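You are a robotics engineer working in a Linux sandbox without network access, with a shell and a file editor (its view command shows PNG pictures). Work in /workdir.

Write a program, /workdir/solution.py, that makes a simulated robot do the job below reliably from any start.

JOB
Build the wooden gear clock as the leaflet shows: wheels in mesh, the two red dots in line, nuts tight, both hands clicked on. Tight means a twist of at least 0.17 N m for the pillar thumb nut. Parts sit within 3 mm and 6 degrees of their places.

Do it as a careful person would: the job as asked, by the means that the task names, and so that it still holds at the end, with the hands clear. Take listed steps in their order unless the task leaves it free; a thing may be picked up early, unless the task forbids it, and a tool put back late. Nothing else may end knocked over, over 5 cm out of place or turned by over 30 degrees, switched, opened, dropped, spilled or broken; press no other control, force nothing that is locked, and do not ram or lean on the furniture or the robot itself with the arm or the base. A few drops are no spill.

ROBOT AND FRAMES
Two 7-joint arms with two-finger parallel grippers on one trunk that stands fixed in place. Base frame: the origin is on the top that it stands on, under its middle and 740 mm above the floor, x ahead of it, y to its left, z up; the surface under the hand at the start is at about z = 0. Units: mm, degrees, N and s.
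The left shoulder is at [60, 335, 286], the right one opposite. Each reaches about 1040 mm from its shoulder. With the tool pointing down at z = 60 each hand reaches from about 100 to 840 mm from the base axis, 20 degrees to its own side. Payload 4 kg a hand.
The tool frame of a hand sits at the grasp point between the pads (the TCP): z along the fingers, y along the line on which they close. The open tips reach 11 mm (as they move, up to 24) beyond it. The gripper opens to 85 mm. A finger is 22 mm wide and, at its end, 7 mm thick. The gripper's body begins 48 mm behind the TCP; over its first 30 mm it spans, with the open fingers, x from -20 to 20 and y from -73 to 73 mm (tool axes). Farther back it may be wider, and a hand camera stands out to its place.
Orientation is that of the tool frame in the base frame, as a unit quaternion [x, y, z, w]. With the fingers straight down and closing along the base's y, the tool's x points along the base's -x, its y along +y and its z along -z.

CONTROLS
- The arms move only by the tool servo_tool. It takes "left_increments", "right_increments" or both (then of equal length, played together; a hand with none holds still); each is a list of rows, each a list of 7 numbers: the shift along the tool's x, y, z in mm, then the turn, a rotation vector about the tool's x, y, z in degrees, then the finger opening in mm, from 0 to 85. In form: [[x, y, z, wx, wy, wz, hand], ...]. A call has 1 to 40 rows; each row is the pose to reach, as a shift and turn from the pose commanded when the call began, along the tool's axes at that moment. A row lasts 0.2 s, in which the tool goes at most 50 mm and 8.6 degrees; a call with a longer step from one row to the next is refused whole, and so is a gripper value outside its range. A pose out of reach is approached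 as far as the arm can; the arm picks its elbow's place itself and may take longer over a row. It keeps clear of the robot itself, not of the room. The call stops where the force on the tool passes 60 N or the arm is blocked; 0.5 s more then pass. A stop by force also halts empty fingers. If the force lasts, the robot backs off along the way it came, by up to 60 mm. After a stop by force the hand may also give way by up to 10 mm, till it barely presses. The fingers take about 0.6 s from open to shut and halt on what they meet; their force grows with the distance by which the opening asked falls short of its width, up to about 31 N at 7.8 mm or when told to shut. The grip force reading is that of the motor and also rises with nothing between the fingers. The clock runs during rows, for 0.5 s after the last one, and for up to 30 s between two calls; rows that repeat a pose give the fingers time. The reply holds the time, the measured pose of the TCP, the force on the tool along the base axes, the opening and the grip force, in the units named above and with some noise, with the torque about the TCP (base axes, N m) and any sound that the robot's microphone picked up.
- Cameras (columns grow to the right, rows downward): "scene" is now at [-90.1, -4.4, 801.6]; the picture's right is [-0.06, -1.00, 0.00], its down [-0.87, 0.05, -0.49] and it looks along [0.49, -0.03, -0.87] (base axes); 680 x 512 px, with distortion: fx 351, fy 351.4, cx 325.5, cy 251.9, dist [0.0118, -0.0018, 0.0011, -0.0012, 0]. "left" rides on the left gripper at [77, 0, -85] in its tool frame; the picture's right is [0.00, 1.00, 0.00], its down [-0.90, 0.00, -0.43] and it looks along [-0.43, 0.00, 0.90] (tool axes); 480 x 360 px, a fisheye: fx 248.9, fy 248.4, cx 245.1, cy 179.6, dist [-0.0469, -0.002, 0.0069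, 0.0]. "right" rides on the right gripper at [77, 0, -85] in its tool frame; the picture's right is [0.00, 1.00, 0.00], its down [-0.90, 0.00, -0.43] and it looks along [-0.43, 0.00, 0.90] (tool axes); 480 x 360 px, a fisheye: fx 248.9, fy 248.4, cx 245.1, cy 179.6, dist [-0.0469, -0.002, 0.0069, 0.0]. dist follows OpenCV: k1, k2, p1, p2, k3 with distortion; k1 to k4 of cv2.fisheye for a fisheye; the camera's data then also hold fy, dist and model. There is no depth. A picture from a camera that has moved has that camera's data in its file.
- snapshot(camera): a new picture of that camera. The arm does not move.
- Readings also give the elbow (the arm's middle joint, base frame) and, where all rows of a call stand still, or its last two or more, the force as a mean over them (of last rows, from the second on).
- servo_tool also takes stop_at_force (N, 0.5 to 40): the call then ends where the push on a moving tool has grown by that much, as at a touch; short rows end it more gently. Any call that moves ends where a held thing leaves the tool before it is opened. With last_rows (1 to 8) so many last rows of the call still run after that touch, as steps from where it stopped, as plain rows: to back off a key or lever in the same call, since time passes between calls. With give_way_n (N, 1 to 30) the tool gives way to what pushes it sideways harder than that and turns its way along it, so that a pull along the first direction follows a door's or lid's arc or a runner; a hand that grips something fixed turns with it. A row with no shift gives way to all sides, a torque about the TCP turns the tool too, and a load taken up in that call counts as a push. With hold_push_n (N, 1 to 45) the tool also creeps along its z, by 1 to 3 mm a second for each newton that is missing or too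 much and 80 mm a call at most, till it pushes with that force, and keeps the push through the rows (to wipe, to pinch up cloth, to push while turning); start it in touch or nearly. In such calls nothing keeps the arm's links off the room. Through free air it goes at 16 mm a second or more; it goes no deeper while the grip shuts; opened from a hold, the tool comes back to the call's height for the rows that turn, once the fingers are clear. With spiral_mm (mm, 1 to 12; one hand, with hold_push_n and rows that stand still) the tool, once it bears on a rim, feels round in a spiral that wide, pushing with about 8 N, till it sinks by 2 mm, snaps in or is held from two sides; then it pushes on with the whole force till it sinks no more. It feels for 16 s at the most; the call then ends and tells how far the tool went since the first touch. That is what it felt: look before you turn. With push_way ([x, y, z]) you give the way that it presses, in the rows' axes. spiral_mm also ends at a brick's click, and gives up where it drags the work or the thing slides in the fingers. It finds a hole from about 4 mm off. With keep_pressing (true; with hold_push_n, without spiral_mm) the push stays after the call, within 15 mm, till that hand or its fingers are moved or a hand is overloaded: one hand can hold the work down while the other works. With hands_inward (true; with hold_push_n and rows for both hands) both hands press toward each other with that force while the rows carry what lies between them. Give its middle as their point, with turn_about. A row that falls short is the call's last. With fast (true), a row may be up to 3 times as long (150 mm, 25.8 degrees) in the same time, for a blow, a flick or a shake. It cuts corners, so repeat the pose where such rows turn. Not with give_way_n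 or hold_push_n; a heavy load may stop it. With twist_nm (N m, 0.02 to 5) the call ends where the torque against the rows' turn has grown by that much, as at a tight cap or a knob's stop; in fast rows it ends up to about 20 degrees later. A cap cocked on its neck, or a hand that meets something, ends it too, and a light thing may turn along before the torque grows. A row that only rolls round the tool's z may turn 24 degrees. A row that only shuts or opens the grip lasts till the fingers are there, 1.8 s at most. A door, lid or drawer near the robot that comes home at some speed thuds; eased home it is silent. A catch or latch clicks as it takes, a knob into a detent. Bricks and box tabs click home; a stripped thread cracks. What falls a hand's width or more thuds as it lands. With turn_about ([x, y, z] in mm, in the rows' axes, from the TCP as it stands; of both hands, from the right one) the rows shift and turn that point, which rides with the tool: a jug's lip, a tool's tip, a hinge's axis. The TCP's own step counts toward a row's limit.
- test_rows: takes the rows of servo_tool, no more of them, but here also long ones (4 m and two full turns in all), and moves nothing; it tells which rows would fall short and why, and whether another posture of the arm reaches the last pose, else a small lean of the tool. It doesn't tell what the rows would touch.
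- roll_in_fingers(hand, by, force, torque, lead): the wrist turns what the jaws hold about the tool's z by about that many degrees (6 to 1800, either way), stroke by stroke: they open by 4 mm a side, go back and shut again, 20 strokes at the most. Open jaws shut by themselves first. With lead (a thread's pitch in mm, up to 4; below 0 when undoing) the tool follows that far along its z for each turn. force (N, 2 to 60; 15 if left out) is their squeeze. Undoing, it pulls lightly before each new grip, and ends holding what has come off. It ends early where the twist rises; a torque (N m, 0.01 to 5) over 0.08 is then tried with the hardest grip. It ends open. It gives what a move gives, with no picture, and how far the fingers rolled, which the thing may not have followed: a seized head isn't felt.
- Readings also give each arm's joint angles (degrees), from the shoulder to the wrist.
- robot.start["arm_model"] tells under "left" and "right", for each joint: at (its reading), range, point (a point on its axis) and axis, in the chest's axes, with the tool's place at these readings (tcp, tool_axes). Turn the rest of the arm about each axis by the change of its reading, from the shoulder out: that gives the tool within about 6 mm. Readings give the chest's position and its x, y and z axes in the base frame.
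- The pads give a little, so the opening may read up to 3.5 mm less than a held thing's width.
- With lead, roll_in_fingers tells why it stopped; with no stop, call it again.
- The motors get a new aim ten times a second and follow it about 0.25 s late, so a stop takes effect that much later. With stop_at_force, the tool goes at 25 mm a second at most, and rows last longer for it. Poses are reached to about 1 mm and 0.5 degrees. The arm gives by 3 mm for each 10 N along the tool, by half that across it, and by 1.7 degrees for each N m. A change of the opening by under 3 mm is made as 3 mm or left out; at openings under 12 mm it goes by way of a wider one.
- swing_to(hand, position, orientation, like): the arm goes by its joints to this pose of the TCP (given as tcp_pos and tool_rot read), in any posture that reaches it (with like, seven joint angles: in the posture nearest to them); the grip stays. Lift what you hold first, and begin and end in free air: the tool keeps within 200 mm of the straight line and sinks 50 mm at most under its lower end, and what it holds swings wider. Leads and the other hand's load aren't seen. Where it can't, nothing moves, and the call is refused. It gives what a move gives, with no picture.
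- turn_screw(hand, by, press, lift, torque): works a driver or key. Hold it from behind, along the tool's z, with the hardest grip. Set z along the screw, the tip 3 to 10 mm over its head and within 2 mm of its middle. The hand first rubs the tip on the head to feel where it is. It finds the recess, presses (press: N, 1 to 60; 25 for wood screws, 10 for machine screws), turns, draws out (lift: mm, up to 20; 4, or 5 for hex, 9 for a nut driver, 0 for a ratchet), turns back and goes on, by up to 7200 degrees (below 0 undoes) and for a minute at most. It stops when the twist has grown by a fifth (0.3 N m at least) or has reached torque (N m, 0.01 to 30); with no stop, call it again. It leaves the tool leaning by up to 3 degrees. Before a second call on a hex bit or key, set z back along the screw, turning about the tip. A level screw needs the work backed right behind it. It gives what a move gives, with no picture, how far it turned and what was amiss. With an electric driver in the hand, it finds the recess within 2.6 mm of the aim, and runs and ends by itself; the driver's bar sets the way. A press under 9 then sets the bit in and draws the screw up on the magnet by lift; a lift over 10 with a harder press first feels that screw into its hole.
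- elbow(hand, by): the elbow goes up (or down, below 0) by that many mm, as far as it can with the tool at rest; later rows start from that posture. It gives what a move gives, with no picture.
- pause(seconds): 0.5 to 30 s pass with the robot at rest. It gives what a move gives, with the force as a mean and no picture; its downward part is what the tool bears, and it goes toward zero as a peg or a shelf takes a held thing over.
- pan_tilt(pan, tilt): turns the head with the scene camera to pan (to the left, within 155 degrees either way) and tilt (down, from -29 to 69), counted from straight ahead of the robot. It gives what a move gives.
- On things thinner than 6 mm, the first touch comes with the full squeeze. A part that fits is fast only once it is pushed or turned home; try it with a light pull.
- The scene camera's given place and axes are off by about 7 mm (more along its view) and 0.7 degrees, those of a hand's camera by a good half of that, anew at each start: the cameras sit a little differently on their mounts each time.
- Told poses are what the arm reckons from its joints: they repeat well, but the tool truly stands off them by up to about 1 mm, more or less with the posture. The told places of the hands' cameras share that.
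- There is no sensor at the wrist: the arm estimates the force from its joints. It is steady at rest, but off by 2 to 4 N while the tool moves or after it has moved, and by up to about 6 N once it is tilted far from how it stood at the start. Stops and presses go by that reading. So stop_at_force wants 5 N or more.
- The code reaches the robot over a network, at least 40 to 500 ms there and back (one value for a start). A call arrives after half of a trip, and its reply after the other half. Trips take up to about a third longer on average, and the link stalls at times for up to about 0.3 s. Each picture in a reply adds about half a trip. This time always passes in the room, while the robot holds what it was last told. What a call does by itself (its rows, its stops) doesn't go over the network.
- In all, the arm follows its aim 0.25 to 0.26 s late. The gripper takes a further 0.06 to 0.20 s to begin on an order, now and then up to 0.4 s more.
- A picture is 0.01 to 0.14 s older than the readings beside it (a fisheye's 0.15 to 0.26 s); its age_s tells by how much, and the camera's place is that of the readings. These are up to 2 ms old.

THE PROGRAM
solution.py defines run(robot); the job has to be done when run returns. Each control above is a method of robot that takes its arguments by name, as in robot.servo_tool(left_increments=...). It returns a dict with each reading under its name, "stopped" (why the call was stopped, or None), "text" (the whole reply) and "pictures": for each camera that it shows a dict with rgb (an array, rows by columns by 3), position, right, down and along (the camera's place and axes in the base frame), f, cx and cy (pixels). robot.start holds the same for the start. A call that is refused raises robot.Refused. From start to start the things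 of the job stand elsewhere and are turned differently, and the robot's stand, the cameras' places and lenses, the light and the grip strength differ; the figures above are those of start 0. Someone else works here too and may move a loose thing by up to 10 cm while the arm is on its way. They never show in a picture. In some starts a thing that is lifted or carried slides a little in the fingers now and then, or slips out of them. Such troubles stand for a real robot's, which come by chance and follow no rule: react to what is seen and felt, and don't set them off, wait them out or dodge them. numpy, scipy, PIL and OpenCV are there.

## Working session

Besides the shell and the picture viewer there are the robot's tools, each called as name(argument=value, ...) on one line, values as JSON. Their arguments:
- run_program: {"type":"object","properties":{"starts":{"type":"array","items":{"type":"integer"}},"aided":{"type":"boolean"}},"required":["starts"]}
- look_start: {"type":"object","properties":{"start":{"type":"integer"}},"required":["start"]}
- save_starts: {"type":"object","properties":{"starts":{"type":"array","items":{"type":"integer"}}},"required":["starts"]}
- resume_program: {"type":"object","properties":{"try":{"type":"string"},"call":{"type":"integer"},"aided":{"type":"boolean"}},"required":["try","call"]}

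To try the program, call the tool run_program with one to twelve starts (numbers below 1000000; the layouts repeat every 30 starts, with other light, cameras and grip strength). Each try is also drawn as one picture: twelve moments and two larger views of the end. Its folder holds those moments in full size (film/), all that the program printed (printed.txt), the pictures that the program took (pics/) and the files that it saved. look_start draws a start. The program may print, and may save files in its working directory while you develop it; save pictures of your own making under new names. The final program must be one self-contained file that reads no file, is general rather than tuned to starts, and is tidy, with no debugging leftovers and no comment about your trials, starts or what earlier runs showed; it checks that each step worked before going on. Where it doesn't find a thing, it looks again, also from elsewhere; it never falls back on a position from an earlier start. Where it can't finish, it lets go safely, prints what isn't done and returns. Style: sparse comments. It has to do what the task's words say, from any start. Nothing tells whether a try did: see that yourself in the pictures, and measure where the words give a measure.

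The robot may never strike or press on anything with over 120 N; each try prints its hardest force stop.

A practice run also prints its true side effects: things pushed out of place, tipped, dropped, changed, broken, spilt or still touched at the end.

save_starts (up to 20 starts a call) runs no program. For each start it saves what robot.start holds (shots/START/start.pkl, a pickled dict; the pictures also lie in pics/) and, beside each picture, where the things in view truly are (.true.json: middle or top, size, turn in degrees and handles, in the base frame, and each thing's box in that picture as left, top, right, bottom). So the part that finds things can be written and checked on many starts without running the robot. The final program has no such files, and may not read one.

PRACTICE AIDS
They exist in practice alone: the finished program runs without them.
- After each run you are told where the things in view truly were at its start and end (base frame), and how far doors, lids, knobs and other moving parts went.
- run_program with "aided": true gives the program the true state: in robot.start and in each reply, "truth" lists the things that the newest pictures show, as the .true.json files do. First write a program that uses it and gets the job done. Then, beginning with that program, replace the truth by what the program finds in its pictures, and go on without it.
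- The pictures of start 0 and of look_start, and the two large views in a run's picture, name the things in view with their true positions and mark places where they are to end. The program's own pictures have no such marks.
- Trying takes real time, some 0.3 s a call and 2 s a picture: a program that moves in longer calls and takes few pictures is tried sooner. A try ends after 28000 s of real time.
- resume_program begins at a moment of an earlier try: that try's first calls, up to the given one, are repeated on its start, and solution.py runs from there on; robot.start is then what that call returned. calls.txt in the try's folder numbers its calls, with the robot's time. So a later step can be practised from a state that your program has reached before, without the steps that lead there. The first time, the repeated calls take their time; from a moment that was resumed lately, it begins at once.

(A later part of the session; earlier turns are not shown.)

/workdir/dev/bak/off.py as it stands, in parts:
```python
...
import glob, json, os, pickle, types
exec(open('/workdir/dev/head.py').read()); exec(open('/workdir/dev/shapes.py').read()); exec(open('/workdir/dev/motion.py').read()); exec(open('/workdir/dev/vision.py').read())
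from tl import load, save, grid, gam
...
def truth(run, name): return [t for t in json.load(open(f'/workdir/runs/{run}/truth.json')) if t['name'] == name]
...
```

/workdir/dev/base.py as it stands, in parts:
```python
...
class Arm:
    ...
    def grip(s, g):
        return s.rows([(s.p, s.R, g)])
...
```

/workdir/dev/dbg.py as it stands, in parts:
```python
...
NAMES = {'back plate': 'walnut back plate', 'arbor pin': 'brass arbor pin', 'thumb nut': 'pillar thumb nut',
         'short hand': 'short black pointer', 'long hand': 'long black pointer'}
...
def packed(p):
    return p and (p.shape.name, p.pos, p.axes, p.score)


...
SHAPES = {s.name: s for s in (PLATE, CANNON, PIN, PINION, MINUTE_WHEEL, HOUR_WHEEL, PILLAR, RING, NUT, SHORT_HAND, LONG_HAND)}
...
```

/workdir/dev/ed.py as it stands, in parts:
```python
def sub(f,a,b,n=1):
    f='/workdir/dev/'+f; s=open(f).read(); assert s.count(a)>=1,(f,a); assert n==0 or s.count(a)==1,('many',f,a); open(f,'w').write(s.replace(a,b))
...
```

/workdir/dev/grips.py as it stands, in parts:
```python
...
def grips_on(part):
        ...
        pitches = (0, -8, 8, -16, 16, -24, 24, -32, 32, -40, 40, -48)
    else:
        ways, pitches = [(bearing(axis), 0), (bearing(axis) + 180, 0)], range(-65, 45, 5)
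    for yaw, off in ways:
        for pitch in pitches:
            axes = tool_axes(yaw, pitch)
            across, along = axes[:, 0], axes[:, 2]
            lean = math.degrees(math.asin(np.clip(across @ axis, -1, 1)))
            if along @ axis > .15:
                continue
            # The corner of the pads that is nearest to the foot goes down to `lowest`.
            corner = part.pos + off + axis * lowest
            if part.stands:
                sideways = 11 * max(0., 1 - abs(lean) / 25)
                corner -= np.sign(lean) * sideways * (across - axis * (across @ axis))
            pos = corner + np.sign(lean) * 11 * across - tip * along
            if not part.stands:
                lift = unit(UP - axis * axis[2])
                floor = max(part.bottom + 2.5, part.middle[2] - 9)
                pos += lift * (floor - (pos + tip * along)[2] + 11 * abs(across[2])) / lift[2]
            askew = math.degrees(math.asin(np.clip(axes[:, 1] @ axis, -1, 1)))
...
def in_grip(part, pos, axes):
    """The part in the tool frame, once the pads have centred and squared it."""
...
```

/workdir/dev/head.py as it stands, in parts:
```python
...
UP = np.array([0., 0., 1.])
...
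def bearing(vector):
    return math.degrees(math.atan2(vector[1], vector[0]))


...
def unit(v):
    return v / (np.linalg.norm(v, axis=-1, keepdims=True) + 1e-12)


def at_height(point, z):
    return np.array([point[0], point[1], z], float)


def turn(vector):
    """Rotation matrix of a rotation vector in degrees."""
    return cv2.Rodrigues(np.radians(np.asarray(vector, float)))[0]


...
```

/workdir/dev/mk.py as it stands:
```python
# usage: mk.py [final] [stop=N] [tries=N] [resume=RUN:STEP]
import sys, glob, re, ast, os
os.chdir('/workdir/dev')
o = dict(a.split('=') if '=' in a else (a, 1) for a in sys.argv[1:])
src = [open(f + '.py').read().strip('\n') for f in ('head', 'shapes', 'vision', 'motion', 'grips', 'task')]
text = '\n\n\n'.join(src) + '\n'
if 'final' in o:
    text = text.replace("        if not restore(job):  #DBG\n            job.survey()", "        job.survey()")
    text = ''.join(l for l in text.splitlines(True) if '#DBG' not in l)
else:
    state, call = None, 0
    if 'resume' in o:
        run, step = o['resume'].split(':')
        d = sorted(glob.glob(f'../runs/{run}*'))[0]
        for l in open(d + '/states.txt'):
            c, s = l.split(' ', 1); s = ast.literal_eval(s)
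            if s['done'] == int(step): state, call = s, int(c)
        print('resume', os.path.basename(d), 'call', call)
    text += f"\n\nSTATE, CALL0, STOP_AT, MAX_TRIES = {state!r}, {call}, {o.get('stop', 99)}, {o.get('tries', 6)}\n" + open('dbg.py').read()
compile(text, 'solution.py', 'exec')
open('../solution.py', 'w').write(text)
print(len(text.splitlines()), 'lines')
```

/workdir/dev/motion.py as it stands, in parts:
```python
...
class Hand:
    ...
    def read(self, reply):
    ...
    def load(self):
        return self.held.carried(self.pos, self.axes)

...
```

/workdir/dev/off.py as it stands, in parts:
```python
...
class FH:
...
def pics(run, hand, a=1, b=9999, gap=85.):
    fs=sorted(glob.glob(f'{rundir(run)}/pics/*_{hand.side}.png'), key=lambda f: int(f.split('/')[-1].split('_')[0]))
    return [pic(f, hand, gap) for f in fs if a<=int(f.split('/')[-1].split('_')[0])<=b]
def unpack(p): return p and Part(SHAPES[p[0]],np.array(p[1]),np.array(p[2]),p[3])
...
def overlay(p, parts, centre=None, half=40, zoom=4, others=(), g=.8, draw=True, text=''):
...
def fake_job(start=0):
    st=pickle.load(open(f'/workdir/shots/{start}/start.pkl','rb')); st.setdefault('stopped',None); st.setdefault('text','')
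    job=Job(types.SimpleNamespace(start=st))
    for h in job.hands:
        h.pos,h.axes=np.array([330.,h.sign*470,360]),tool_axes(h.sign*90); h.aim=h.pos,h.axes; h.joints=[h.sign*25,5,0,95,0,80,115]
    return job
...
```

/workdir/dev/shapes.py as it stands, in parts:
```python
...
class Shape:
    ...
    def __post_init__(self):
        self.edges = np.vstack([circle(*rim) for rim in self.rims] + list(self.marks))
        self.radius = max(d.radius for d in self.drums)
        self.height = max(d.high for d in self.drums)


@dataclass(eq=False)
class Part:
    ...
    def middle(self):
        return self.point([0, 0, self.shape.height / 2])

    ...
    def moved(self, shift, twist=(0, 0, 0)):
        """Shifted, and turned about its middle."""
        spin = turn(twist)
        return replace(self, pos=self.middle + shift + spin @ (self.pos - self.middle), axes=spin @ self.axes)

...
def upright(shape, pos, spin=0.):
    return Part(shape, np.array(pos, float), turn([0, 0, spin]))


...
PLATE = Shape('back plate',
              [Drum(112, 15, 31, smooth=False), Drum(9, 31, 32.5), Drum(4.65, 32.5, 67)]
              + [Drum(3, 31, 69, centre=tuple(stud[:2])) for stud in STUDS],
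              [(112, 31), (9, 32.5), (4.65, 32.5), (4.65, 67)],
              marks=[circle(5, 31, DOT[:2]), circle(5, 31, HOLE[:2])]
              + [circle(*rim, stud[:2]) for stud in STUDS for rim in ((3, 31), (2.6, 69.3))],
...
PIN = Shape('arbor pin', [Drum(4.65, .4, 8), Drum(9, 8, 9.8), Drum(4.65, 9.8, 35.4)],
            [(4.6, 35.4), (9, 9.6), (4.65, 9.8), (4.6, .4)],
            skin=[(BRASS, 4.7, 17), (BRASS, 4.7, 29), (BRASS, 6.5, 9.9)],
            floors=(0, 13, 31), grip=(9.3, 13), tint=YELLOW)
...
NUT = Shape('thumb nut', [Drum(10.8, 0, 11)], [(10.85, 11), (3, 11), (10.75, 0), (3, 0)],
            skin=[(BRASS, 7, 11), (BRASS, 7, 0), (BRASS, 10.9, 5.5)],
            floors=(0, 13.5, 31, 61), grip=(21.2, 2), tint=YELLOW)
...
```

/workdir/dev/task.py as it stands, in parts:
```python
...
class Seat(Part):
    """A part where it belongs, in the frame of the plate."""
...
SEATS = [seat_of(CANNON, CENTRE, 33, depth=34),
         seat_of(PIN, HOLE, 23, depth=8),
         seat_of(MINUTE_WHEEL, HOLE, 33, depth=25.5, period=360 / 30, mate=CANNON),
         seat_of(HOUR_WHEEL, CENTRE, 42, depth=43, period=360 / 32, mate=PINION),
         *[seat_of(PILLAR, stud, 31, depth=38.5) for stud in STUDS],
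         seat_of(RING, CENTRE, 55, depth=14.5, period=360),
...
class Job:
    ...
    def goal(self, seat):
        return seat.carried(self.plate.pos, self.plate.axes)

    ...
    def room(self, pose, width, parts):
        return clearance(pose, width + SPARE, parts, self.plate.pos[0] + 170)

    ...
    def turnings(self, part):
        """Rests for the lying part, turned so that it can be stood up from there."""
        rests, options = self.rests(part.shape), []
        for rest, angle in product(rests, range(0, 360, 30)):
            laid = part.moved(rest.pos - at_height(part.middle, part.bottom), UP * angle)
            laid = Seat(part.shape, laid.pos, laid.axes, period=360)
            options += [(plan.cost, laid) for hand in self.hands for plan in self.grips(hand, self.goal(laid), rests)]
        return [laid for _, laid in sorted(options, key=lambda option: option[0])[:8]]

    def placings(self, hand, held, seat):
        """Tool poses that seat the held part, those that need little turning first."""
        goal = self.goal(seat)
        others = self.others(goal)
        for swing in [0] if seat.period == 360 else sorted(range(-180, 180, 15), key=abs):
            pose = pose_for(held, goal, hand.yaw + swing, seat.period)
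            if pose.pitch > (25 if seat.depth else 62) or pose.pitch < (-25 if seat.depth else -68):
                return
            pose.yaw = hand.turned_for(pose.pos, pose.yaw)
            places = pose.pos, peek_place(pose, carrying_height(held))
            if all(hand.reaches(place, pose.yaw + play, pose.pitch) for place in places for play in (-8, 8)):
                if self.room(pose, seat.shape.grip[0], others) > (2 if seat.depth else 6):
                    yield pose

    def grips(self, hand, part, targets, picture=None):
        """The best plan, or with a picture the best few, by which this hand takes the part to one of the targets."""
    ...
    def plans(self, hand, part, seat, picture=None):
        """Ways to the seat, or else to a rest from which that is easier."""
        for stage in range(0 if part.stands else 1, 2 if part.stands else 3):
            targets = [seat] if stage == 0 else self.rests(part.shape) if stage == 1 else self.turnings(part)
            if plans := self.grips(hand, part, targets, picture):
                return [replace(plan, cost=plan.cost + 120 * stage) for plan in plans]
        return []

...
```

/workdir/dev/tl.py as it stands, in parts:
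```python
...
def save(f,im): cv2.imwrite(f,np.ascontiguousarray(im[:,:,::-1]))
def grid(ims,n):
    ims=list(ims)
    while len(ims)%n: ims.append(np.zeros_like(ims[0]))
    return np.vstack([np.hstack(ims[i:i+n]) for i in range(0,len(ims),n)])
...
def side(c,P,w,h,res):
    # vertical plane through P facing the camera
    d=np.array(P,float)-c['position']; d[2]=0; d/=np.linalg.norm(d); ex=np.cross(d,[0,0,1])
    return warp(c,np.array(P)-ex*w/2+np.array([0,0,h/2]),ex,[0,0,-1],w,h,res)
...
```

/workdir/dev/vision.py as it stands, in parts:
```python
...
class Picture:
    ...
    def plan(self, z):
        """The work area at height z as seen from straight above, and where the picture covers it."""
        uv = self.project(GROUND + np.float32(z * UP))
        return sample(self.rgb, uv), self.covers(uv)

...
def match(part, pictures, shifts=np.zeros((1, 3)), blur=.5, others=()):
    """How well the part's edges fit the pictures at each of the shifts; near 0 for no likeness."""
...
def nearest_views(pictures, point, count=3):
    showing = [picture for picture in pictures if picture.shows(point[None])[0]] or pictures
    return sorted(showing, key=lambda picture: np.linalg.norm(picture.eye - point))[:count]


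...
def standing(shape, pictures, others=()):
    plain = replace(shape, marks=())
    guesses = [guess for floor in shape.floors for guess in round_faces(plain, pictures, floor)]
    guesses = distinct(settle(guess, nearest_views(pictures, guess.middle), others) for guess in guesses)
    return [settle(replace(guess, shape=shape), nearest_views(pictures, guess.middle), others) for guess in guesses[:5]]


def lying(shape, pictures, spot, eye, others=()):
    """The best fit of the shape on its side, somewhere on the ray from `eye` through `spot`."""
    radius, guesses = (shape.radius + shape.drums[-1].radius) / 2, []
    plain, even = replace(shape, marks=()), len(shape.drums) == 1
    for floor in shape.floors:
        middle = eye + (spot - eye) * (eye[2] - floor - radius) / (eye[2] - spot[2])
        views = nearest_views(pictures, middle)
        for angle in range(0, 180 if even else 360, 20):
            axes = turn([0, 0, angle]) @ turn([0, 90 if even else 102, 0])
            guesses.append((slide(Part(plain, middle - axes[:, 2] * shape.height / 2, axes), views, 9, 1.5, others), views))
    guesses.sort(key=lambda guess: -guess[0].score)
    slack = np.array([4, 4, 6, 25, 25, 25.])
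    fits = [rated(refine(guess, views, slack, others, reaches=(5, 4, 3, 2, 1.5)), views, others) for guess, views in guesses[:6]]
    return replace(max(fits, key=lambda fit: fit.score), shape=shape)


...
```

```bash
cd /workdir/dev; ls ../shots; ls ../shots/0; python3 -c "
import json,glob
f=glob.glob('../shots/20/*scene*.true.json')+glob.glob('../shots/20/pics/*scene*.true.json')
print(f); d=json.load(open(f[0])); print(json.dumps(d)[:1500])"
```

```text
0
1
10
11
12
13
14
15
16
17
18
19
2
20
21
22
23
24
25
26
27
28
29
3
4
5
6
7
8
9
pics
start.pkl
['../shots/20/pics/000_scene.true.json']
{"time_s": 0.0, "things": [{"name": "walnut back plate", "centre": [334.0, 44.0, 35.0], "size": [224.0, 224.0, 70.0], "yaw": -86.0, "tilt": 0, "foot_top_z": [0.0, 70.0], "box": [281, 208, 357, 277]}, {"name": "brass arbor pin", "centre": [264.0, 269.0, 19.0], "size": [18.0, 18.0, 36.0], "yaw": -178.0, "tilt": 99, "foot_top_z": [6.0, 33.0], "box": [233, 254, 246, 261]}, {"name": "cannon pinion", "centre": [399.0, 231.0, 44.0], "size": [35.0, 34.0, 52.0], "yaw": -90.0, "tilt": 0, "foot_top_z": [18.0, 70.0], "box": [254, 208, 266, 224]}, {"name": "minute wheel", "centre": [287.0, 340.0, 30.0], "size": [95.0, 95.0, 20.0], "yaw": -90.0, "tilt": 0, "foot_top_z": [20.0, 40.0], "box": [199, 233, 233, 264]}, {"name": "hour wheel", "centre": [409.0, 341.0, 38.0], "size": [101.0, 101.0, 35.0], "yaw": -90.0, "tilt": 0, "foot_top_z": [20.0, 55.0], "box": [208, 199, 243, 228]}, {"name": "chapter ring", "centre": [391.0, -230.0, 23.0], "size": [210.0, 210.0, 6.0], "yaw": -93.0, "tilt": 0, "foot_top_z": [20.0, 26.0], "box": [376, 202, 447, 262]}, {"name": "ring pillar", "centre": [242.0, -122.0, 27.0], "size": [17.0, 17.0, 24.0], "yaw": -93.0, "tilt": 0, "foot_top_z": [15.0, 39.0], "box": [371, 269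, 380, 277]}, {"name": "ring pillar", "centre": [238.0, -202.0, 27.0], "size": [17.0, 17.0, 24.0], "yaw": -93.0, "tilt": 0, "foot_top_z": [15.0, 39.0], "box": [400, 272, 409, 281]}, {"name": "ring pillar", "centre": [232.0, -299.0, 24.0], "size": [17.0, 17.0, 24.0], "yaw": -24.0, "tilt": 0, "foot_t
```

```bash
cd /workdir/dev; cat > t14.py <<'EOF'
from off import *
import time, re
INV={v:k for k,v in NAMES.items()}
def layout(n):
    txt=open('/workdir/layouts.txt').read().split('--- ')[1:]
    b=[t for t in txt if t.split()[0]==str(n)][0]
    out=[]
    for l in b.splitlines()[1:]:
        m=re.match(r'\s+([a-z ]+) (\[.*?\]) (\[.*?\]) (\S+) (\S+)',l)
        if not m: continue
        name=INV.get(m[1],m[1])
        if name not in SHAPES: continue
        s=SHAPES[name]; c=np.array(eval(m[2])); yaw=float(m[4]); tilt=float(m[5])
        if s is PLATE: out.append(upright(s,at_height(c,0),yaw+90)); continue
        axes=turn([0,0,yaw+90])@turn([0,tilt,0])
        out.append(Part(s,c-axes@np.array([{'short hand':17,'long hand':33}.get(name,0),0,s.height/2]),axes,.7))
    return out
if __name__=='__main__':
  for n in map(int,sys.argv[1:]):
    job=fake_job(n); L=layout(n); job.plate=L[0]; job.loose=L[1:]
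    print('---',n,job.plate.pos,job.plate.spin)
    for seat in SEATS:
        part=[p for p in job.loose if p.shape is seat.shape][0]; job.loose.remove(part)
        t=time.time(); row=[]
        for h in job.hands:
            P=job.plans(h,part,seat)
            row.append('%s %s'%(h.side[0],'none' if not P else 'c%.0f y%.0f p%.0f %s'%(P[0].cost,P[0].pose.yaw,P[0].pose.pitch,'seat' if P[0].target is seat else 'rest T%.0f'%P[0].target.tilt)))
        print('  %-14s'%seat.shape.name,part.middle.round(),'T%.0f'%part.tilt,'|',' | '.join(row),'  %.1fs'%(time.time()-t))
        job.built.append(upright(seat.shape,seat.pos,0))
EOF
python3 t14.py 0 20 4 15 1 3
```

```text
--- 0 [304.  41.   0.] -4.0
  cannon pinion  [392. 240.  44.] T0 | l c1 y105 p0 seat | r c7 y-255 p0 seat   0.0s
  arbor pin      [290. 259.  30.] T0 | l c15 y105 p8 seat | r c7 y-255 p0 seat   0.0s
  minute wheel   [282. 352.  30.] T0 | l c17 y142 p8 seat | r c21 y-255 p8 seat   0.0s
  hour wheel     [404. 349.  38.] T0 | l c1 y105 p0 seat | r c23 y-97 p-16 seat   0.1s
  ring pillar    [ 221. -156.   24.] T0 | l c1 y105 p0 seat | r c19 y-210 p8 seat   0.1s
  ring pillar    [ 248. -205.   27.] T0 | l c1 y105 p0 seat | r c18 y-165 p8 seat   0.0s
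  ring pillar    [ 248. -285.   27.] T0 | l c1 y105 p0 seat | r c32 y-315 p-16 seat   0.1s
  chapter ring   [ 403. -225.   23.] T0 | l c1 y105 p0 seat | r c7 y-255 p0 seat   0.0s
  thumb nut      [ 265. -170.   18.] T0 | l c1 y105 p0 seat | r c7 y-255 p0 seat   0.0s
  thumb nut      [ 248. -245.   21.] T0 | l c1 y105 p0 seat | r c18 y-165 p8 seat   0.0s
  thumb nut      [ 237. -373.    6.] T0 | l c21 y262 p8 seat | r c33 y-338 p-16 seat   0.1s
  short hand     [ 371. -199.   23.] T0 | l c4 y0 p0 seat | r c4 y-180 p0 seat   0.0s
  long hand      [ 371. -251.   23.] T0 | l c4 y180 p0 seat | r c4 y-180 p0 seat   0.0s
--- 20 [334.  44.   0.] 4.0
  cannon pinion  [399. 231.  44.] T0 | l c1 y105 p0 seat | r c7 y-255 p0 seat   0.0s
  arbor pin      [264. 269.  19.] T99 | l c197 y272 p-50 rest T0 | r c190 y-88 p-50 rest T0   0.0s
  minute wheel   [287. 340.  30.] T0 | l c17 y142 p8 seat | r c21 y-255 p8 seat   0.0s
  hour wheel     [409. 341.  38.] T0 | l c1 y105 p0 seat | r c23 y-98 p-16 seat   0.0s
  ring pillar    [ 242. -122.   27.] T0 | l c1 y105 p0 seat | r c7 y-255 p0 seat   0.0s
  ring pillar    [ 238. -202.   27.] T0 | l c1 y105 p0 seat | r c19 y-165 p8 seat   0.0s
  ring pillar    [ 232. -299.   24.] T0 | l c1 y105 p0 seat | r c32 y-315 p-16 seat   0.1s
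  chapter ring   [ 391. -230.   23.] T0 | l c3 y177 p0 seat | r c2 y-138 p0 seat   0.0s
  thumb nut      [ 240. -162.   21.] T0 | l c1 y105 p0 seat | r c7 y-255 p0 seat   0.0s
  thumb nut      [ 235. -242.   21.] T0 | l c1 y105 p0 seat | r c31 y-300 p-16 seat   0.1s
  thumb nut      [ 150. -329.    6.] T0 | l c1 y105 p0 seat | r none   0.7s
  short hand     [ 361. -202.   23.] T0 | l c3 y177 p0 seat | r c4 y-183 p0 seat   0.0s
  long hand      [ 358. -254.   23.] T0 | l c3 y177 p0 seat | r c4 y-183 p0 seat   0.0s
--- 4 [269. -46.   0.] -6.000000000000001
  cannon pinion  [344. 141.  44.] T0 | l c1 y105 p0 seat | r c7 y-255 p0 seat   0.0s
  arbor pin      [268. 116.  19.] T99 | l c192 y34 p-50 rest T0 | r c196 y34 p-40 rest T0   0.0s
  minute wheel   [231. 250.  30.] T0 | l c26 y8 p-16 seat | r c7 y-255 p0 seat   0.0s
  hour wheel     [353. 251.  38.] T0 | l c1 y105 p0 seat | r c7 y-255 p0 seat   0.0s
  ring pillar    [ 180. -224.   27.] T0 | l c1 y105 p0 seat | r c38 y0 p-24 seat   0.1s
  ring pillar    [ 181. -304.   27.] T0 | l c1 y105 p0 seat | r c173 y-292 p-32 rest T0   0.2s
  ring pillar    [ 182. -384.   27.] T0 | l c21 y247 p8 seat | r c51 y-210 p24 seat   0.1s
  chapter ring   [ 336. -323.   23.] T0 | l c4 y195 p0 seat | r c7 y-255 p0 seat   0.0s
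  thumb nut      [ 181. -264.   21.] T0 | l c1 y105 p0 seat | r c47 y-165 p24 seat   0.1s
  thumb nut      [ 181. -344.   21.] T0 | l c1 y105 p0 seat | r none   1.3s
  thumb nut      [ 179. -482.    6.] T0 | l c35 y105 p-24 seat | r c23 y-90 p-16 seat   0.1s
  short hand     [ 304. -297.   23.] T0 | l c4 y0 p0 seat | r c18 y-180 p8 seat   0.0s
  long hand      [ 305. -349.   23.] T0 | l none | r c18 y-180 p8 seat   0.0s
--- 15 [260.  85.   0.] 6.000000000000001
  cannon pinion  [355. 296.  44.] T0 | l c1 y105 p0 seat | r c21 y-255 p8 seat   0.0s
  arbor pin      [177. 254.  14.] T127 | l none | r none   0.9s
  minute wheel   [230. 392.  30.] T0 | l c24 y52 p-16 seat | r c23 y-97 p-16 seat   0.1s
  hour wheel     [351. 406.  38.] T0 | l c1 y105 p0 seat | r c34 y-98 p-24 seat   0.1s
  ring pillar    [198. -75.  27.] T0 | l c1 y105 p0 seat | r c7 y-255 p0 seat   0.0s
  ring pillar    [ 198. -155.   27.] T0 | l c1 y105 p0 seat | r c20 y-165 p8 seat   0.0s
  ring pillar    [ 198. -235.   27.] T0 | l c1 y105 p0 seat | r c32 y-165 p16 seat   0.1s
  chapter ring   [ 353. -175.   23.] T0 | l c1 y105 p0 seat | r c7 y-255 p0 seat   0.0s
  thumb nut      [ 198. -115.   21.] T0 | l c1 y105 p0 seat | r c7 y-255 p0 seat   0.0s
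  thumb nut      [ 198. -195.   21.] T0 | l c1 y105 p0 seat | r c26 y0 p-16 seat   0.1s
  thumb nut      [ 214. -350.    6.] T0 | l c1 y105 p0 seat | r c43 y-322 p-24 seat   0.1s
  short hand     [ 321. -149.   23.] T0 | l c4 y0 p0 seat | r c4 y-180 p0 seat   0.0s
  long hand      [ 321. -201.   23.] T0 | l c4 y180 p0 seat | r c4 y0 p0 seat   0.0s
--- 1 [319. -16.   0.] -5.0
  cannon pinion  [389. 191.  44.] T0 | l c1 y105 p0 seat | r c7 y-255 p0 seat   0.0s
  arbor pin      [245. 248.  30.] T0 | l c26 y8 p-16 seat | r c7 y-255 p0 seat   0.0s
  minute wheel   [294. 317.  30.] T0 | l c15 y105 p8 seat | r c7 y-255 p0 seat   0.0s
  hour wheel     [415. 299.  38.] T0 | l c1 y105 p0 seat | r c19 y30 p8 seat   0.0s
  ring pillar    [ 248. -175.   27.] T0 | l c1 y105 p0 seat | r c7 y-255 p0 seat   0.0s
  ring pillar    [ 248. -255.   27.] T0 | l c1 y105 p0 seat | r c20 y-165 p8 seat   0.0s
  ring pillar    [ 248. -335.   27.] T0 | l c21 y262 p8 seat | r c32 y-330 p-16 seat   0.1s
  chapter ring   [ 403. -275.   23.] T0 | l c4 y195 p0 seat | r c7 y-255 p0 seat   0.0s
  thumb nut      [ 248. -215.   21.] T0 | l c1 y105 p0 seat | r c18 y-165 p8 seat   0.0s
  thumb nut      [ 248. -295.   21.] T0 | l c1 y105 p0 seat | r c32 y-315 p-16 seat   0.1s
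  thumb nut      [ 221. -409.   10.] T90 | l none | r none   37.2s
  short hand     [ 371. -249.   23.] T0 | l c4 y0 p0 seat | r c4 y-180 p0 seat   0.0s
  long hand      [ 371. -301.   23.] T0 | l c15 y180 p-8 seat | r c4 y-180 p0 seat   0.0s
--- 3 [303. -15.   0.] 1.0
  cannon pinion  [402. 168.  44.] T0 | l c1 y105 p0 seat | r c7 y-255 p0 seat   0.0s
  arbor pin      [362. 169.  30.] T0 | l c1 y105 p0 seat | r c7 y-255 p0 seat   0.0s
  minute wheel   [291. 279.  30.] T0 | l c15 y105 p8 seat | r c7 y-255 p0 seat   0.0s
  hour wheel     [413. 278.  38.] T0 | l c1 y105 p0 seat | r c21 y-255 p8 seat   0.0s
  ring pillar    [ 248. -175.   27.] T0 | l c1 y105 p0 seat | r c20 y-217 p8 seat   0.1s
  ring pillar    [ 229. -253.   24.] T0 | l c1 y105 p0 seat | r c31 y-300 p-16 seat   0.1s
  ring pillar    [ 233. -335.   25.] T11 | l c9 y90 p-8 seat | r c48 y-300 p-24 seat   0.1s
  chapter ring   [ 403. -275.   23.] T0 | l c4 y195 p0 seat | r c7 y-255 p0 seat   0.0s
  thumb nut      [ 248. -215.   21.] T0 | l c1 y105 p0 seat | r c18 y-165 p8 seat   0.1s
  thumb nut      [ 272. -298.   18.] T0 | l c1 y105 p0 seat | r c18 y-165 p8 seat   0.1s
  thumb nut      [ 240. -429.    6.] T0 | l c35 y105 p-24 seat | r c33 y-360 p-16 seat   0.1s
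  short hand     [ 371. -249.   23.] T0 | l c4 y0 p0 seat | r c4 y-180 p0 seat   0.0s
  long hand      [ 371. -301.   23.] T0 | l c15 y180 p-8 seat | r c4 y-180 p0 seat   0.0s
```

```bash
cd /workdir/dev; ls ../runs/015_start15 ../runs/015_start15/pics | head -50; cat t8.py t9.py t10.py
```

```text
../runs/015_start15:
calls.txt
film
film.png
pics
printed.txt
solution.py
truth.json

../runs/015_start15/pics:
000_left.json
000_left.png
000_right.json
000_right.png
000_scene.json
000_scene.png
004_left.json
004_left.png
006_left.json
006_left.png
009_left.json
009_left.png
011_left.json
011_left.png
017_left.json
017_left.png
020_left.json
020_left.png
022_left.json
022_left.png
024_left.json
024_left.png
027_left.json
027_left.png
033_left.json
033_left.png
039_right.json
039_right.png
041_right.json
041_right.png
044_right.json
044_right.png
046_right.json
046_right.png
049_right.json
049_right.png
051_right.json
051_right.png
054_right.json
054_right.png
from off import *
MS=pickle.load(open('ms.pkl','rb'))
def rays(count,inner,outer,width,z,phase=0.):
    return [segment(*(np.array([[inner,side*width/2,z],[outer,side*width/2,z]])@turn([0,0,phase+k*360/count]).T)) for k in range(count) for side in(-1,1)]
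for sh,name,feats in((CANNON,'cannon pinion',[(10,12,16,8.5)]),(MINUTE_WHEEL,'minute wheel',[(30,42.5,46,8.3),(5,19,31,8.3),(8,9.5,13,20.3)]),(HOUR_WHEEL,'hour wheel',[(32,45.5,49,8.3),(4,20,34,8.3)])):
  for (run,sd),(m,pp,pa) in MS.items():
    if sd!='left': continue
    H=FH(sd); H.mount=m; P=pics(run,H); t=truth(run,name)[0]
    q=upright(sh,[*t['centre'][:2],t['foot_top_z'][0]+pp[2]],t['yaw']+90); V=nearest_views(P,q.middle,3); q=slide(q,V,4,.5); q=refine(q,V,[2,2,0,0,0,0]); o=''
    for n,a,b,z in feats:
        best=[]
        for w in ((3,3.5,4,4.5) if n>6 else (8,9,10,11)):
            s=replace(sh,rims=[],marks=rays(n,a,b,w,z))
            for ph in np.arange(0,360/n,1. if n<12 else .5): best.append((match(upright(s,q.pos,q.spin+ph),V)[0],w,ph))
        o+=' | n%d %.2f w%.1f ph %.1f'%(n,*max(best))
    print(name,run,t['yaw'],o)
from off import *
import time
H=FH('left'); H.mount=np.array([-1.86,2.09,9.32,-0.48,0.26,0.38]); P=pics('017_start34',H,1,30)
t=time.time(); F=fallen(PIN,P,[upright(PLATE,[268,-45.6,0])]); print([(f.middle,f.tilt,f.score) for f in F[:2]],time.time()-t)
V=nearest_views(P,F[0].middle); ims=[overlay(p,F[:1],half=25,zoom=7) for p in V]
P=pics('017_start34',H,125,136); f=lying(PIN,P,np.array([255.4,119.9,7.62]),P[0].eye); print(f.middle,f.tilt,f.score)
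f=lying(PIN,P,np.array([267.4,116.9,17.62]),P[0].eye); print(f.middle,f.tilt,f.score)
ims+=[overlay(p,[f],half=35,zoom=5) for p in P]
g=rated(refine(f,V,(4,4,4,10,10,10)),V); print(g.middle,g.score);ims+=[overlay(p,[g],half=25,zoom=7) for p in V]
H=FH('left'); H.mount=np.array([1.50,-0.17,-4.75,0.46,0.18,-0.75]); P=pics('017_start30',H,155,172); print([p.name for p in P])
P=P[-2:]
f=settle(upright(PIN,[292,258,10]),P,slack=(3,3,4,0,0,2)); print(f.pos,f.score); ims+=[overlay(p,[f],half=35,zoom=5) for p in P]
save('../v/a.png',grid(ims,5))
import off
from off import *
off.MATT=float(sys.argv[1])
MS=pickle.load(open('ms.pkl','rb')); ims=[]
def T(run,name): return [t for t in json.load(open(f'/workdir/runs/{run}/truth.json')) if t['name']==name]
H=FH('left'); H.mount=np.array([-1.86,2.09,9.32,-0.48,0.26,0.38]); P=pics('017_start34',H,1,30)
F=fallen(PIN,P,[upright(PLATE,[268,-45.6,0])]); print([(f.middle-[268,116,19],round(f.tilt),round(f.score,2)) for f in F[:2]])
P=pics('017_start34',H,125,136); f=lying(PIN,P,np.array([267.4,116.9,17.62]),P[0].eye); print(f.middle-[268,116,19],f.tilt,f.score); ims+=[overlay(p,[f],half=35,zoom=4) for p in P]
H=FH('left'); H.mount=np.array([1.50,-0.17,-4.75,0.46,0.18,-0.75]); P=pics('017_start30',H,155,172)[-2:]
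f=settle(upright(PIN,[292,258,10]),P,slack=(3,3,4,0,0,2)); print(f.pos,f.score); ims+=[overlay(p,[f],half=35,zoom=4) for p in P]
for (run,sd),(m,pp,pa) in MS.items():
    H=FH(sd); H.mount=m; P=pics(run,H); out=''
    sh,name=(PIN,'brass arbor pin') if sd=='left' else (NUT,'pillar thumb nut')
    for t in T(run,name):
        c=np.array(t['centre']); V=nearest_views(P,c)
        f=settle(upright(sh,c-UP*sh.height/2+[1,1,1]),V,slack=(3,3,4,0,0,2)) if t['tilt']<20 else lying(sh,V,c,V[0].eye)
        out+=' | %s T%.0f/%d %.2f'%((f.middle-c).round(1),f.tilt,t['tilt'],f.score)
        if sd=='left' or t['tilt']>20: ims+=[overlay(p,[f],half=35,zoom=4) for p in V[:2]]
    print(run,sh.name,out)
save('../v/a.png',grid(ims,6))
```

```bash
cd /workdir/dev; cat > t15.py <<'EOF'
from off import *
import time
MS=pickle.load(open('ms.pkl','rb')); ims=[]; out={}
def T(run,name): return [t for t in json.load(open(f'/workdir/runs/{run}/truth.json')) if t['name']==name]
for (run,sd),(m,pp,pa) in MS.items():
    H=FH(sd); H.mount=m; P=pics(run,H)
    sh,name=(PIN,'brass arbor pin') if sd=='left' else (NUT,'pillar thumb nut')
    for t in T(run,name):
        if t['tilt']<20: continue
        c=np.array(t['centre']); V=nearest_views(P,c)
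        f=lying(sh,V,c,V[0].eye); out[run]=packed(f)
        print(run,sh.name,t,f.middle,f.tilt,bearing(f.axes[:,2]),f.score,f.bottom)
        ims+=[overlay(p,[f],half=35,zoom=4) for p in V[:3]]
pickle.dump(out,open('lying.pkl','wb'))
save('../v/a.png',grid(ims,6))
EOF
python3 t15.py
```

```text
015_start1 thumb nut {'name': 'pillar thumb nut', 'centre': [221.0, -409.0, 10.0], 'size': [22.0, 22.0, 11.0], 'yaw': 176.0, 'tilt': 90, 'foot_top_z': [-4.0, 25.0]} [ 221.55 -409.79    9.09] 91.7583705755395 85.97096495499554 0.6468307550601561 -1.8707025481597803
015_start15 arbor pin {'name': 'brass arbor pin', 'centre': [177.0, 254.0, 14.0], 'size': [18.0, 18.0, 36.0], 'yaw': -39.0, 'tilt': 127, 'foot_top_z': [-7.0, 35.0]} [178.57 252.3   13.11] 119.56520909355882 -178.02486523317864 0.4164521752369281 0.3322621188533441
015_start20 arbor pin {'name': 'brass arbor pin', 'centre': [264.0, 269.0, 19.0], 'size': [18.0, 18.0, 36.0], 'yaw': -178.0, 'tilt': 99, 'foot_top_z': [6.0, 33.0]} [263.92 270.62  19.3 ] 99.89477951989552 90.8899321596567 0.6012498039896721 11.673356465511493
015_start4 arbor pin {'name': 'brass arbor pin', 'centre': [268.0, 116.0, 19.0], 'size': [18.0, 18.0, 36.0], 'yaw': -56.0, 'tilt': 99, 'foot_top_z': [6.0, 33.0]} [266.7  114.28  18.43] 96.40013211684158 -3.6317499924687735 0.562577878294391 10.366131793253423
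```

View /workdir/v/a.png

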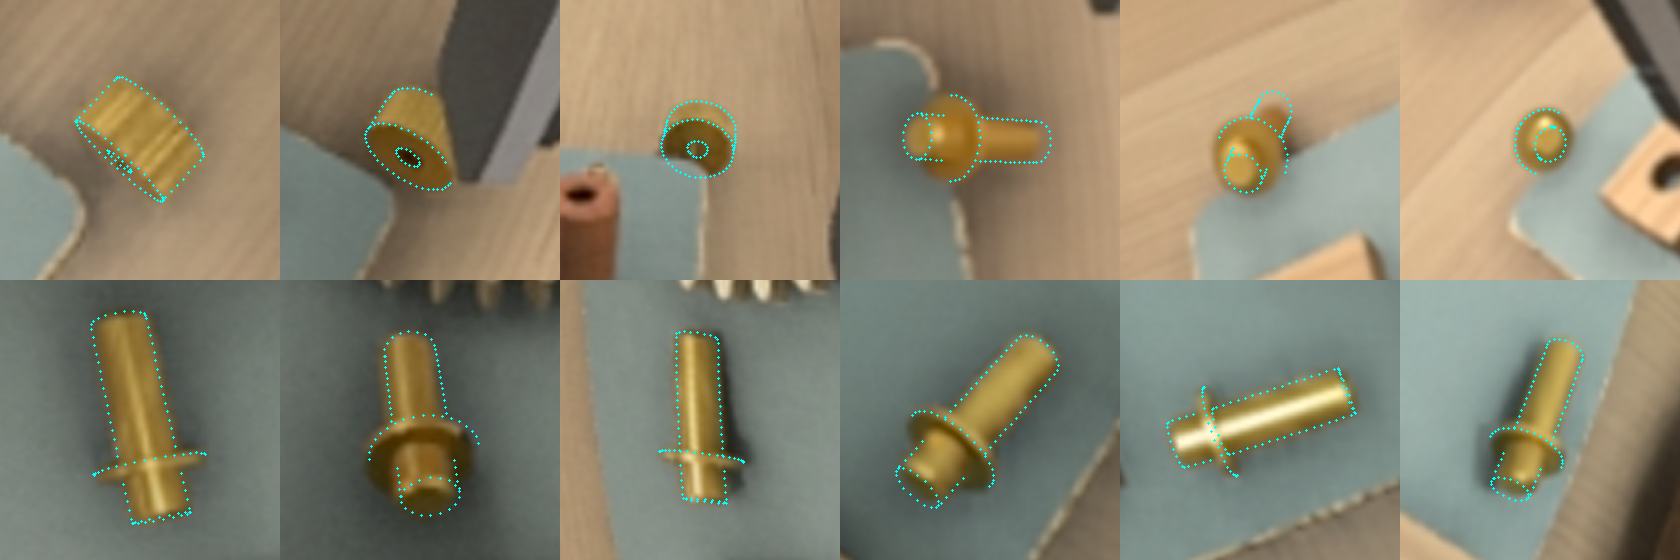

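```bash
cd /workdir/dev; cat ed.py; python3 - <<'EOF'
from ed import *
sub('grips.py', """            if along @ axis > .15:
                continue
            # The corner of the pads that is nearest to the foot goes down to `lowest`.
            corner = part.pos + off + axis * lowest
""", """            if along @ axis > .65:
                continue
            # The corner of the pads that is nearest to the foot goes down to `lowest`.
            corner = part.pos + off + axis * (lowest + 1.8 * part.shape.radius * max(0., along @ axis))
""")
sub('task.py', """            laid = part.moved(rest.pos - at_height(part.middle, part.bottom), UP * angle)
            laid = Seat(part.shape, laid.pos, laid.axes, period=360)
            options += [(plan.cost, laid) for hand in self.hands for plan in self.grips(hand, self.goal(laid), rests)]
        return [laid for _, laid in sorted(options, key=lambda option: option[0])[:8]]
""", """            laid = part.moved(0, unit(np.cross(UP, part.axes[:, 2])) * (part.shape.lying_tilt - part.tilt))
            laid = laid.moved(rest.pos - at_height(laid.middle, laid.bottom), UP * angle)
            laid = Seat(part.shape, laid.pos, laid.axes, period=360)
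            costs = [plan.cost for hand in self.hands for plan in self.grips(hand, self.goal(laid), rests)]
            options += [(min(costs), laid)] if costs else []
        return [laid for _, laid in sorted(options, key=lambda option: option[0])[:10]]
""")
sub('task.py', """                if self.room(pose, seat.shape.grip[0], others) > (2 if seat.depth else 6):
                    yield pose
""", """                lift = 0 if seat.depth else 4.5
                if self.room(replace(pose, pos=pose.pos + UP * lift), seat.shape.grip[0], others) > max(2., lift):
                    yield pose
""")
sub('shapes.py', """        self.height = max(d.high for d in self.drums)
""", """        self.height = max(d.high for d in self.drums)
        self.lying_tilt = 90 if len(self.drums) == 1 else 101
""")
sub('vision.py', """    plain, even = replace(shape, marks=()), len(shape.drums) == 1
""", """    plain = replace(shape, marks=())
""")
sub('vision.py', """        for angle in range(0, 180 if even else 360, 20):
            axes = turn([0, 0, angle]) @ turn([0, 90 if even else 102, 0])
""", """        for angle in range(0, 180 if shape.lying_tilt == 90 else 360, 20):
            axes = turn([0, 0, angle]) @ turn([0, shape.lying_tilt, 0])
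""")
EOF
cat > t16.py <<'EOF'
from t14 import *
LY=pickle.load(open('lying.pkl','rb'))
def report(job,part,seat):
    for h in job.hands:
        t=time.time(); P=job.plans(h,part,seat)
        if not P: print('   ',h.side,'none %.1fs'%(time.time()-t)); continue
        p=P[0]; held=in_grip(p.part,p.pose.pos,p.pose.axes); q=next(job.placings(h,held,p.target))
        print('   ',h.side,'c%.0f y%.0f p%.0f'%(p.cost,p.pose.yaw,p.pose.pitch),p.pose.pos,'held',held.pos,'->','seat' if p.target is seat else 'rest T%.0f'%p.target.tilt,job.goal(p.target).pos,'y%.0f p%.0f'%(q.yaw,q.pitch),'%.1fs'%(time.time()-t))
for run,pk in LY.items():
    n=int(run.split('start')[1]); job=fake_job(n); L=layout(n); job.plate=L[0]; part=unpack(pk)
    i=[s.shape for s in SEATS].index(part.shape); 
    job.built=[upright(s.shape,s.pos,0) for s in SEATS[:i]]
    job.loose=[p for p in L[1:] if p.shape not in [s.shape for s in SEATS[:i]] and p.tilt<40]
    print(run,part.middle,part.tilt); report(job,part,SEATS[i])
    if n==15:
        part=part.moved(0,unit(np.cross(UP,part.axes[:,2]))*7.5); print(part.tilt,part.bottom); report(job,part,SEATS[i])
    if n==1:
        for a in range(30,180,30): print(' turned',a); report(job,part.moved(0,UP*a),SEATS[i])
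EOF
python3 t16.py
```

```text
def sub(f,a,b,n=1):
    f='/workdir/dev/'+f; s=open(f).read(); assert s.count(a)>=1,(f,a); assert n==0 or s.count(a)==1,('many',f,a); open(f,'w').write(s.replace(a,b))
def between(f,a,b,new):
    f='/workdir/dev/'+f; s=open(f).read(); i=s.index(a); j=s.index(b,i) if b else len(s); open(f,'w').write(s[:i]+new+s[j:])
015_start1 [ 221.55 -409.79    9.09] 91.7583705755395
    left c185 y86 p-45 [ 223.05 -388.51   25.25] held [ 7.67  0.   30.28] -> rest T0 [410.09   0.06  61.  ] y75 p47 0.0s
    right c183 y-94 p-45 [ 220.08 -430.63   25.25] held [ 7.12  0.   30.21] -> rest T0 [410.09   0.06  61.  ] y-90 p43 0.0s
 turned 30
    left c186 y116 p-45 [ 212.2  -390.61   25.25] held [ 7.67  0.   30.28] -> rest T0 [410.09   0.06  61.  ] y75 p47 0.0s
    right c205 y-244 p40 [ 230.33 -427.82   25.94] held [-8.64  0.   29.46] -> rest T0 [410.09   0.06  61.  ] y-90 p-48 0.0s
 turned 60
    left c187 y146 p-45 [ 203.87 -397.85   25.25] held [ 7.67  0.   30.28] -> rest T0 [410.09   0.06  61.  ] y75 p47 0.0s
    right c204 y-214 p40 [ 238.17 -421.01   25.94] held [-8.64  0.   29.46] -> rest T0 [410.09   0.06  61.  ] y-90 p-48 0.0s
 turned 90
    left none 0.4s
    right c202 y-184 p40 [ 241.55 -411.2    25.94] held [-8.64  0.   29.46] -> rest T0 [410.09   0.06  61.  ] y-90 p-48 0.0s
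 turned 120
    left none 0.4s
    right c192 y-334 p-45 [ 240.33 -400.64   25.25] held [ 7.12  0.   30.21] -> rest T0 [410.09   0.06  61.  ] y-90 p43 0.0s
 turned 150
    left c184 y56 p-45 [ 233.24 -392.47   25.25] held [ 7.12  0.   30.21] -> rest T0 [410.09   0.06  61.  ] y90 p43 0.0s
    right c191 y-304 p-45 [ 233.24 -392.47   25.25] held [ 7.12  0.   30.21] -> rest T0 [410.09   0.06  61.  ] y-90 p43 0.0s
015_start15 [178.57 252.3   13.11] 119.56520909355882
    left none 0.8s
    right c208 y-178 p-60 [152.02 251.39  25.63] held [17.7   0.   38.24] -> rest T0 [334.69 113.67  31.  ] y-255 p60 0.0s
127.06520909355021 -1.2684431756984806
    left none 0.8s
    right c302 y-178 p-5 [166.   251.87  28.96] held [26.16  0.    7.49] -> rest T101 [332.28 130.88  42.32] y-82 p21 0.8s
015_start20 [263.92 270.62  19.3 ] 99.89477951989552
    left none 0.7s
    right c332 y-269 p10 [263.81 277.22  39.7 ] held [26.69  0.   12.93] -> rest T101 [411.12  52.73  42.32] y-265 p9 0.7s
015_start4 [266.7  114.28  18.43] 96.40013211684158
    left c192 y-4 p-45 [287.79 112.94  37.6 ] held [15.22  0.   39.54] -> rest T0 [348.02 -33.49  31.  ] y60 p51 0.0s
    right c192 y-4 p-45 [287.79 112.94  37.6 ] held [15.22  0.   39.54] -> rest T0 [348.02 -33.49  31.  ] y-75 p51 0.0s
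```

```bash
cd /workdir/dev; python3 mk.py resume=018_start35:0
```

```text
resume 018_start35 call 79
1707 lines
```

resume_program(try="018_start35", call=79, aided=true)

```text
start 35: the program ran to its end; ended at 852 s after 523 calls; force stops 0; side effects: none; picture: runs/020_start35/film.png
truly, at the start (base frame, mm): walnut back plate middle [315.0, -58.0, 35.0], turned -1.0 degrees; brass arbor pin middle [345.0, 144.0, 30.0], turned 123.0 degrees; cannon pinion middle [390.0, 131.0, 44.0], turned -91.0 degrees; minute wheel middle [280.0, 243.0, 30.0], turned -91.0 degrees; hour wheel middle [402.0, 241.0, 38.0], turned -91.0 degrees; chapter ring middle [403.0, -325.0, 23.0], turned -90.0 degrees; ring pillar middle [248.0, -225.0, 27.0], turned -90.0 degrees; ring pillar middle [219.0, -391.0, 24.0], turned 166.0 degrees; ring pillar middle [266.0, -379.0, 24.0], turned -75.0 degrees; pillar thumb nut middle [248.0, -265.0, 21.0], turned -90.0 degrees; pillar thumb nut middle [248.0, -345.0, 21.0], turned -90.0 degrees; pillar thumb nut middle [204.0, -499.0, 6.0], turned -68.0 degrees; short black pointer middle [388.0, -299.0, 23.0], turned -90.0 degrees; long black pointer middle [404.0, -351.0, 23.0], turned -90.0 degrees; gear clock leaflet middle [600.0, 41.0, 133.0], turned -86.0 degrees; wheel rack middle [341.0, 197.0, 13.0], turned -91.0 degrees
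truly, at the end (base frame, mm): walnut back plate middle [318.0, -57.0, 35.0], turned -1.0 degrees; brass arbor pin middle [275.0, -99.0, 41.0], turned 124.0 degrees; cannon pinion middle [318.0, -57.0, 59.0], turned -106.0 degrees; minute wheel middle [276.0, -99.0, 43.0], turned -80.0 degrees; hour wheel middle [318.0, -57.0, 60.0], turned -95.0 degrees; chapter ring middle [319.0, -57.0, 58.0], turned -1.0 degrees; ring pillar middle [385.0, 7.0, 43.0], turned -80.0 degrees; ring pillar middle [341.0, -147.0, 43.0], turned 166.0 degrees; ring pillar middle [229.0, -31.0, 43.0], turned -32.0 degrees; pillar thumb nut middle [248.0, -265.0, 21.0], turned -90.0 degrees; pillar thumb nut middle [385.0, 7.0, 72.0], turned -90.0 degrees; pillar thumb nut middle [204.0, -499.0, 6.0], turned -68.0 degrees; short black pointer middle [388.0, -299.0, 23.0], turned -90.0 degrees; long black pointer middle [404.0, -351.0, 23.0], turned -90.0 degrees; green cloth middle [232.0, 579.0, 17.0], its own corners [[191.0, 694.0, 1.0], [220.0, 602.0, 1.0], [348.0, 483.0, 1.0], [168.0, 542.0, 1.0]], 25% lying open; chapter ring board middle [363.0, -325.0, 12.0], turned -90.0 degrees
solution.py:921: RuntimeWarning: divide by zero encountered in divide
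  pos += lift * (floor - (pos + tip * along)[2] + 11 * abs(across[2])) / lift[2]
solution.py:921: RuntimeWarning: invalid value encountered in divide
  pos += lift * (floor - (pos + tip * along)[2] + 11 * abs(across[2])) / lift[2]
Stopped. thumb nut: the right arm did not get to [340. -40. 132.].
Not fitted: thumb nut, thumb nut, thumb nut, short hand, long hand.
```

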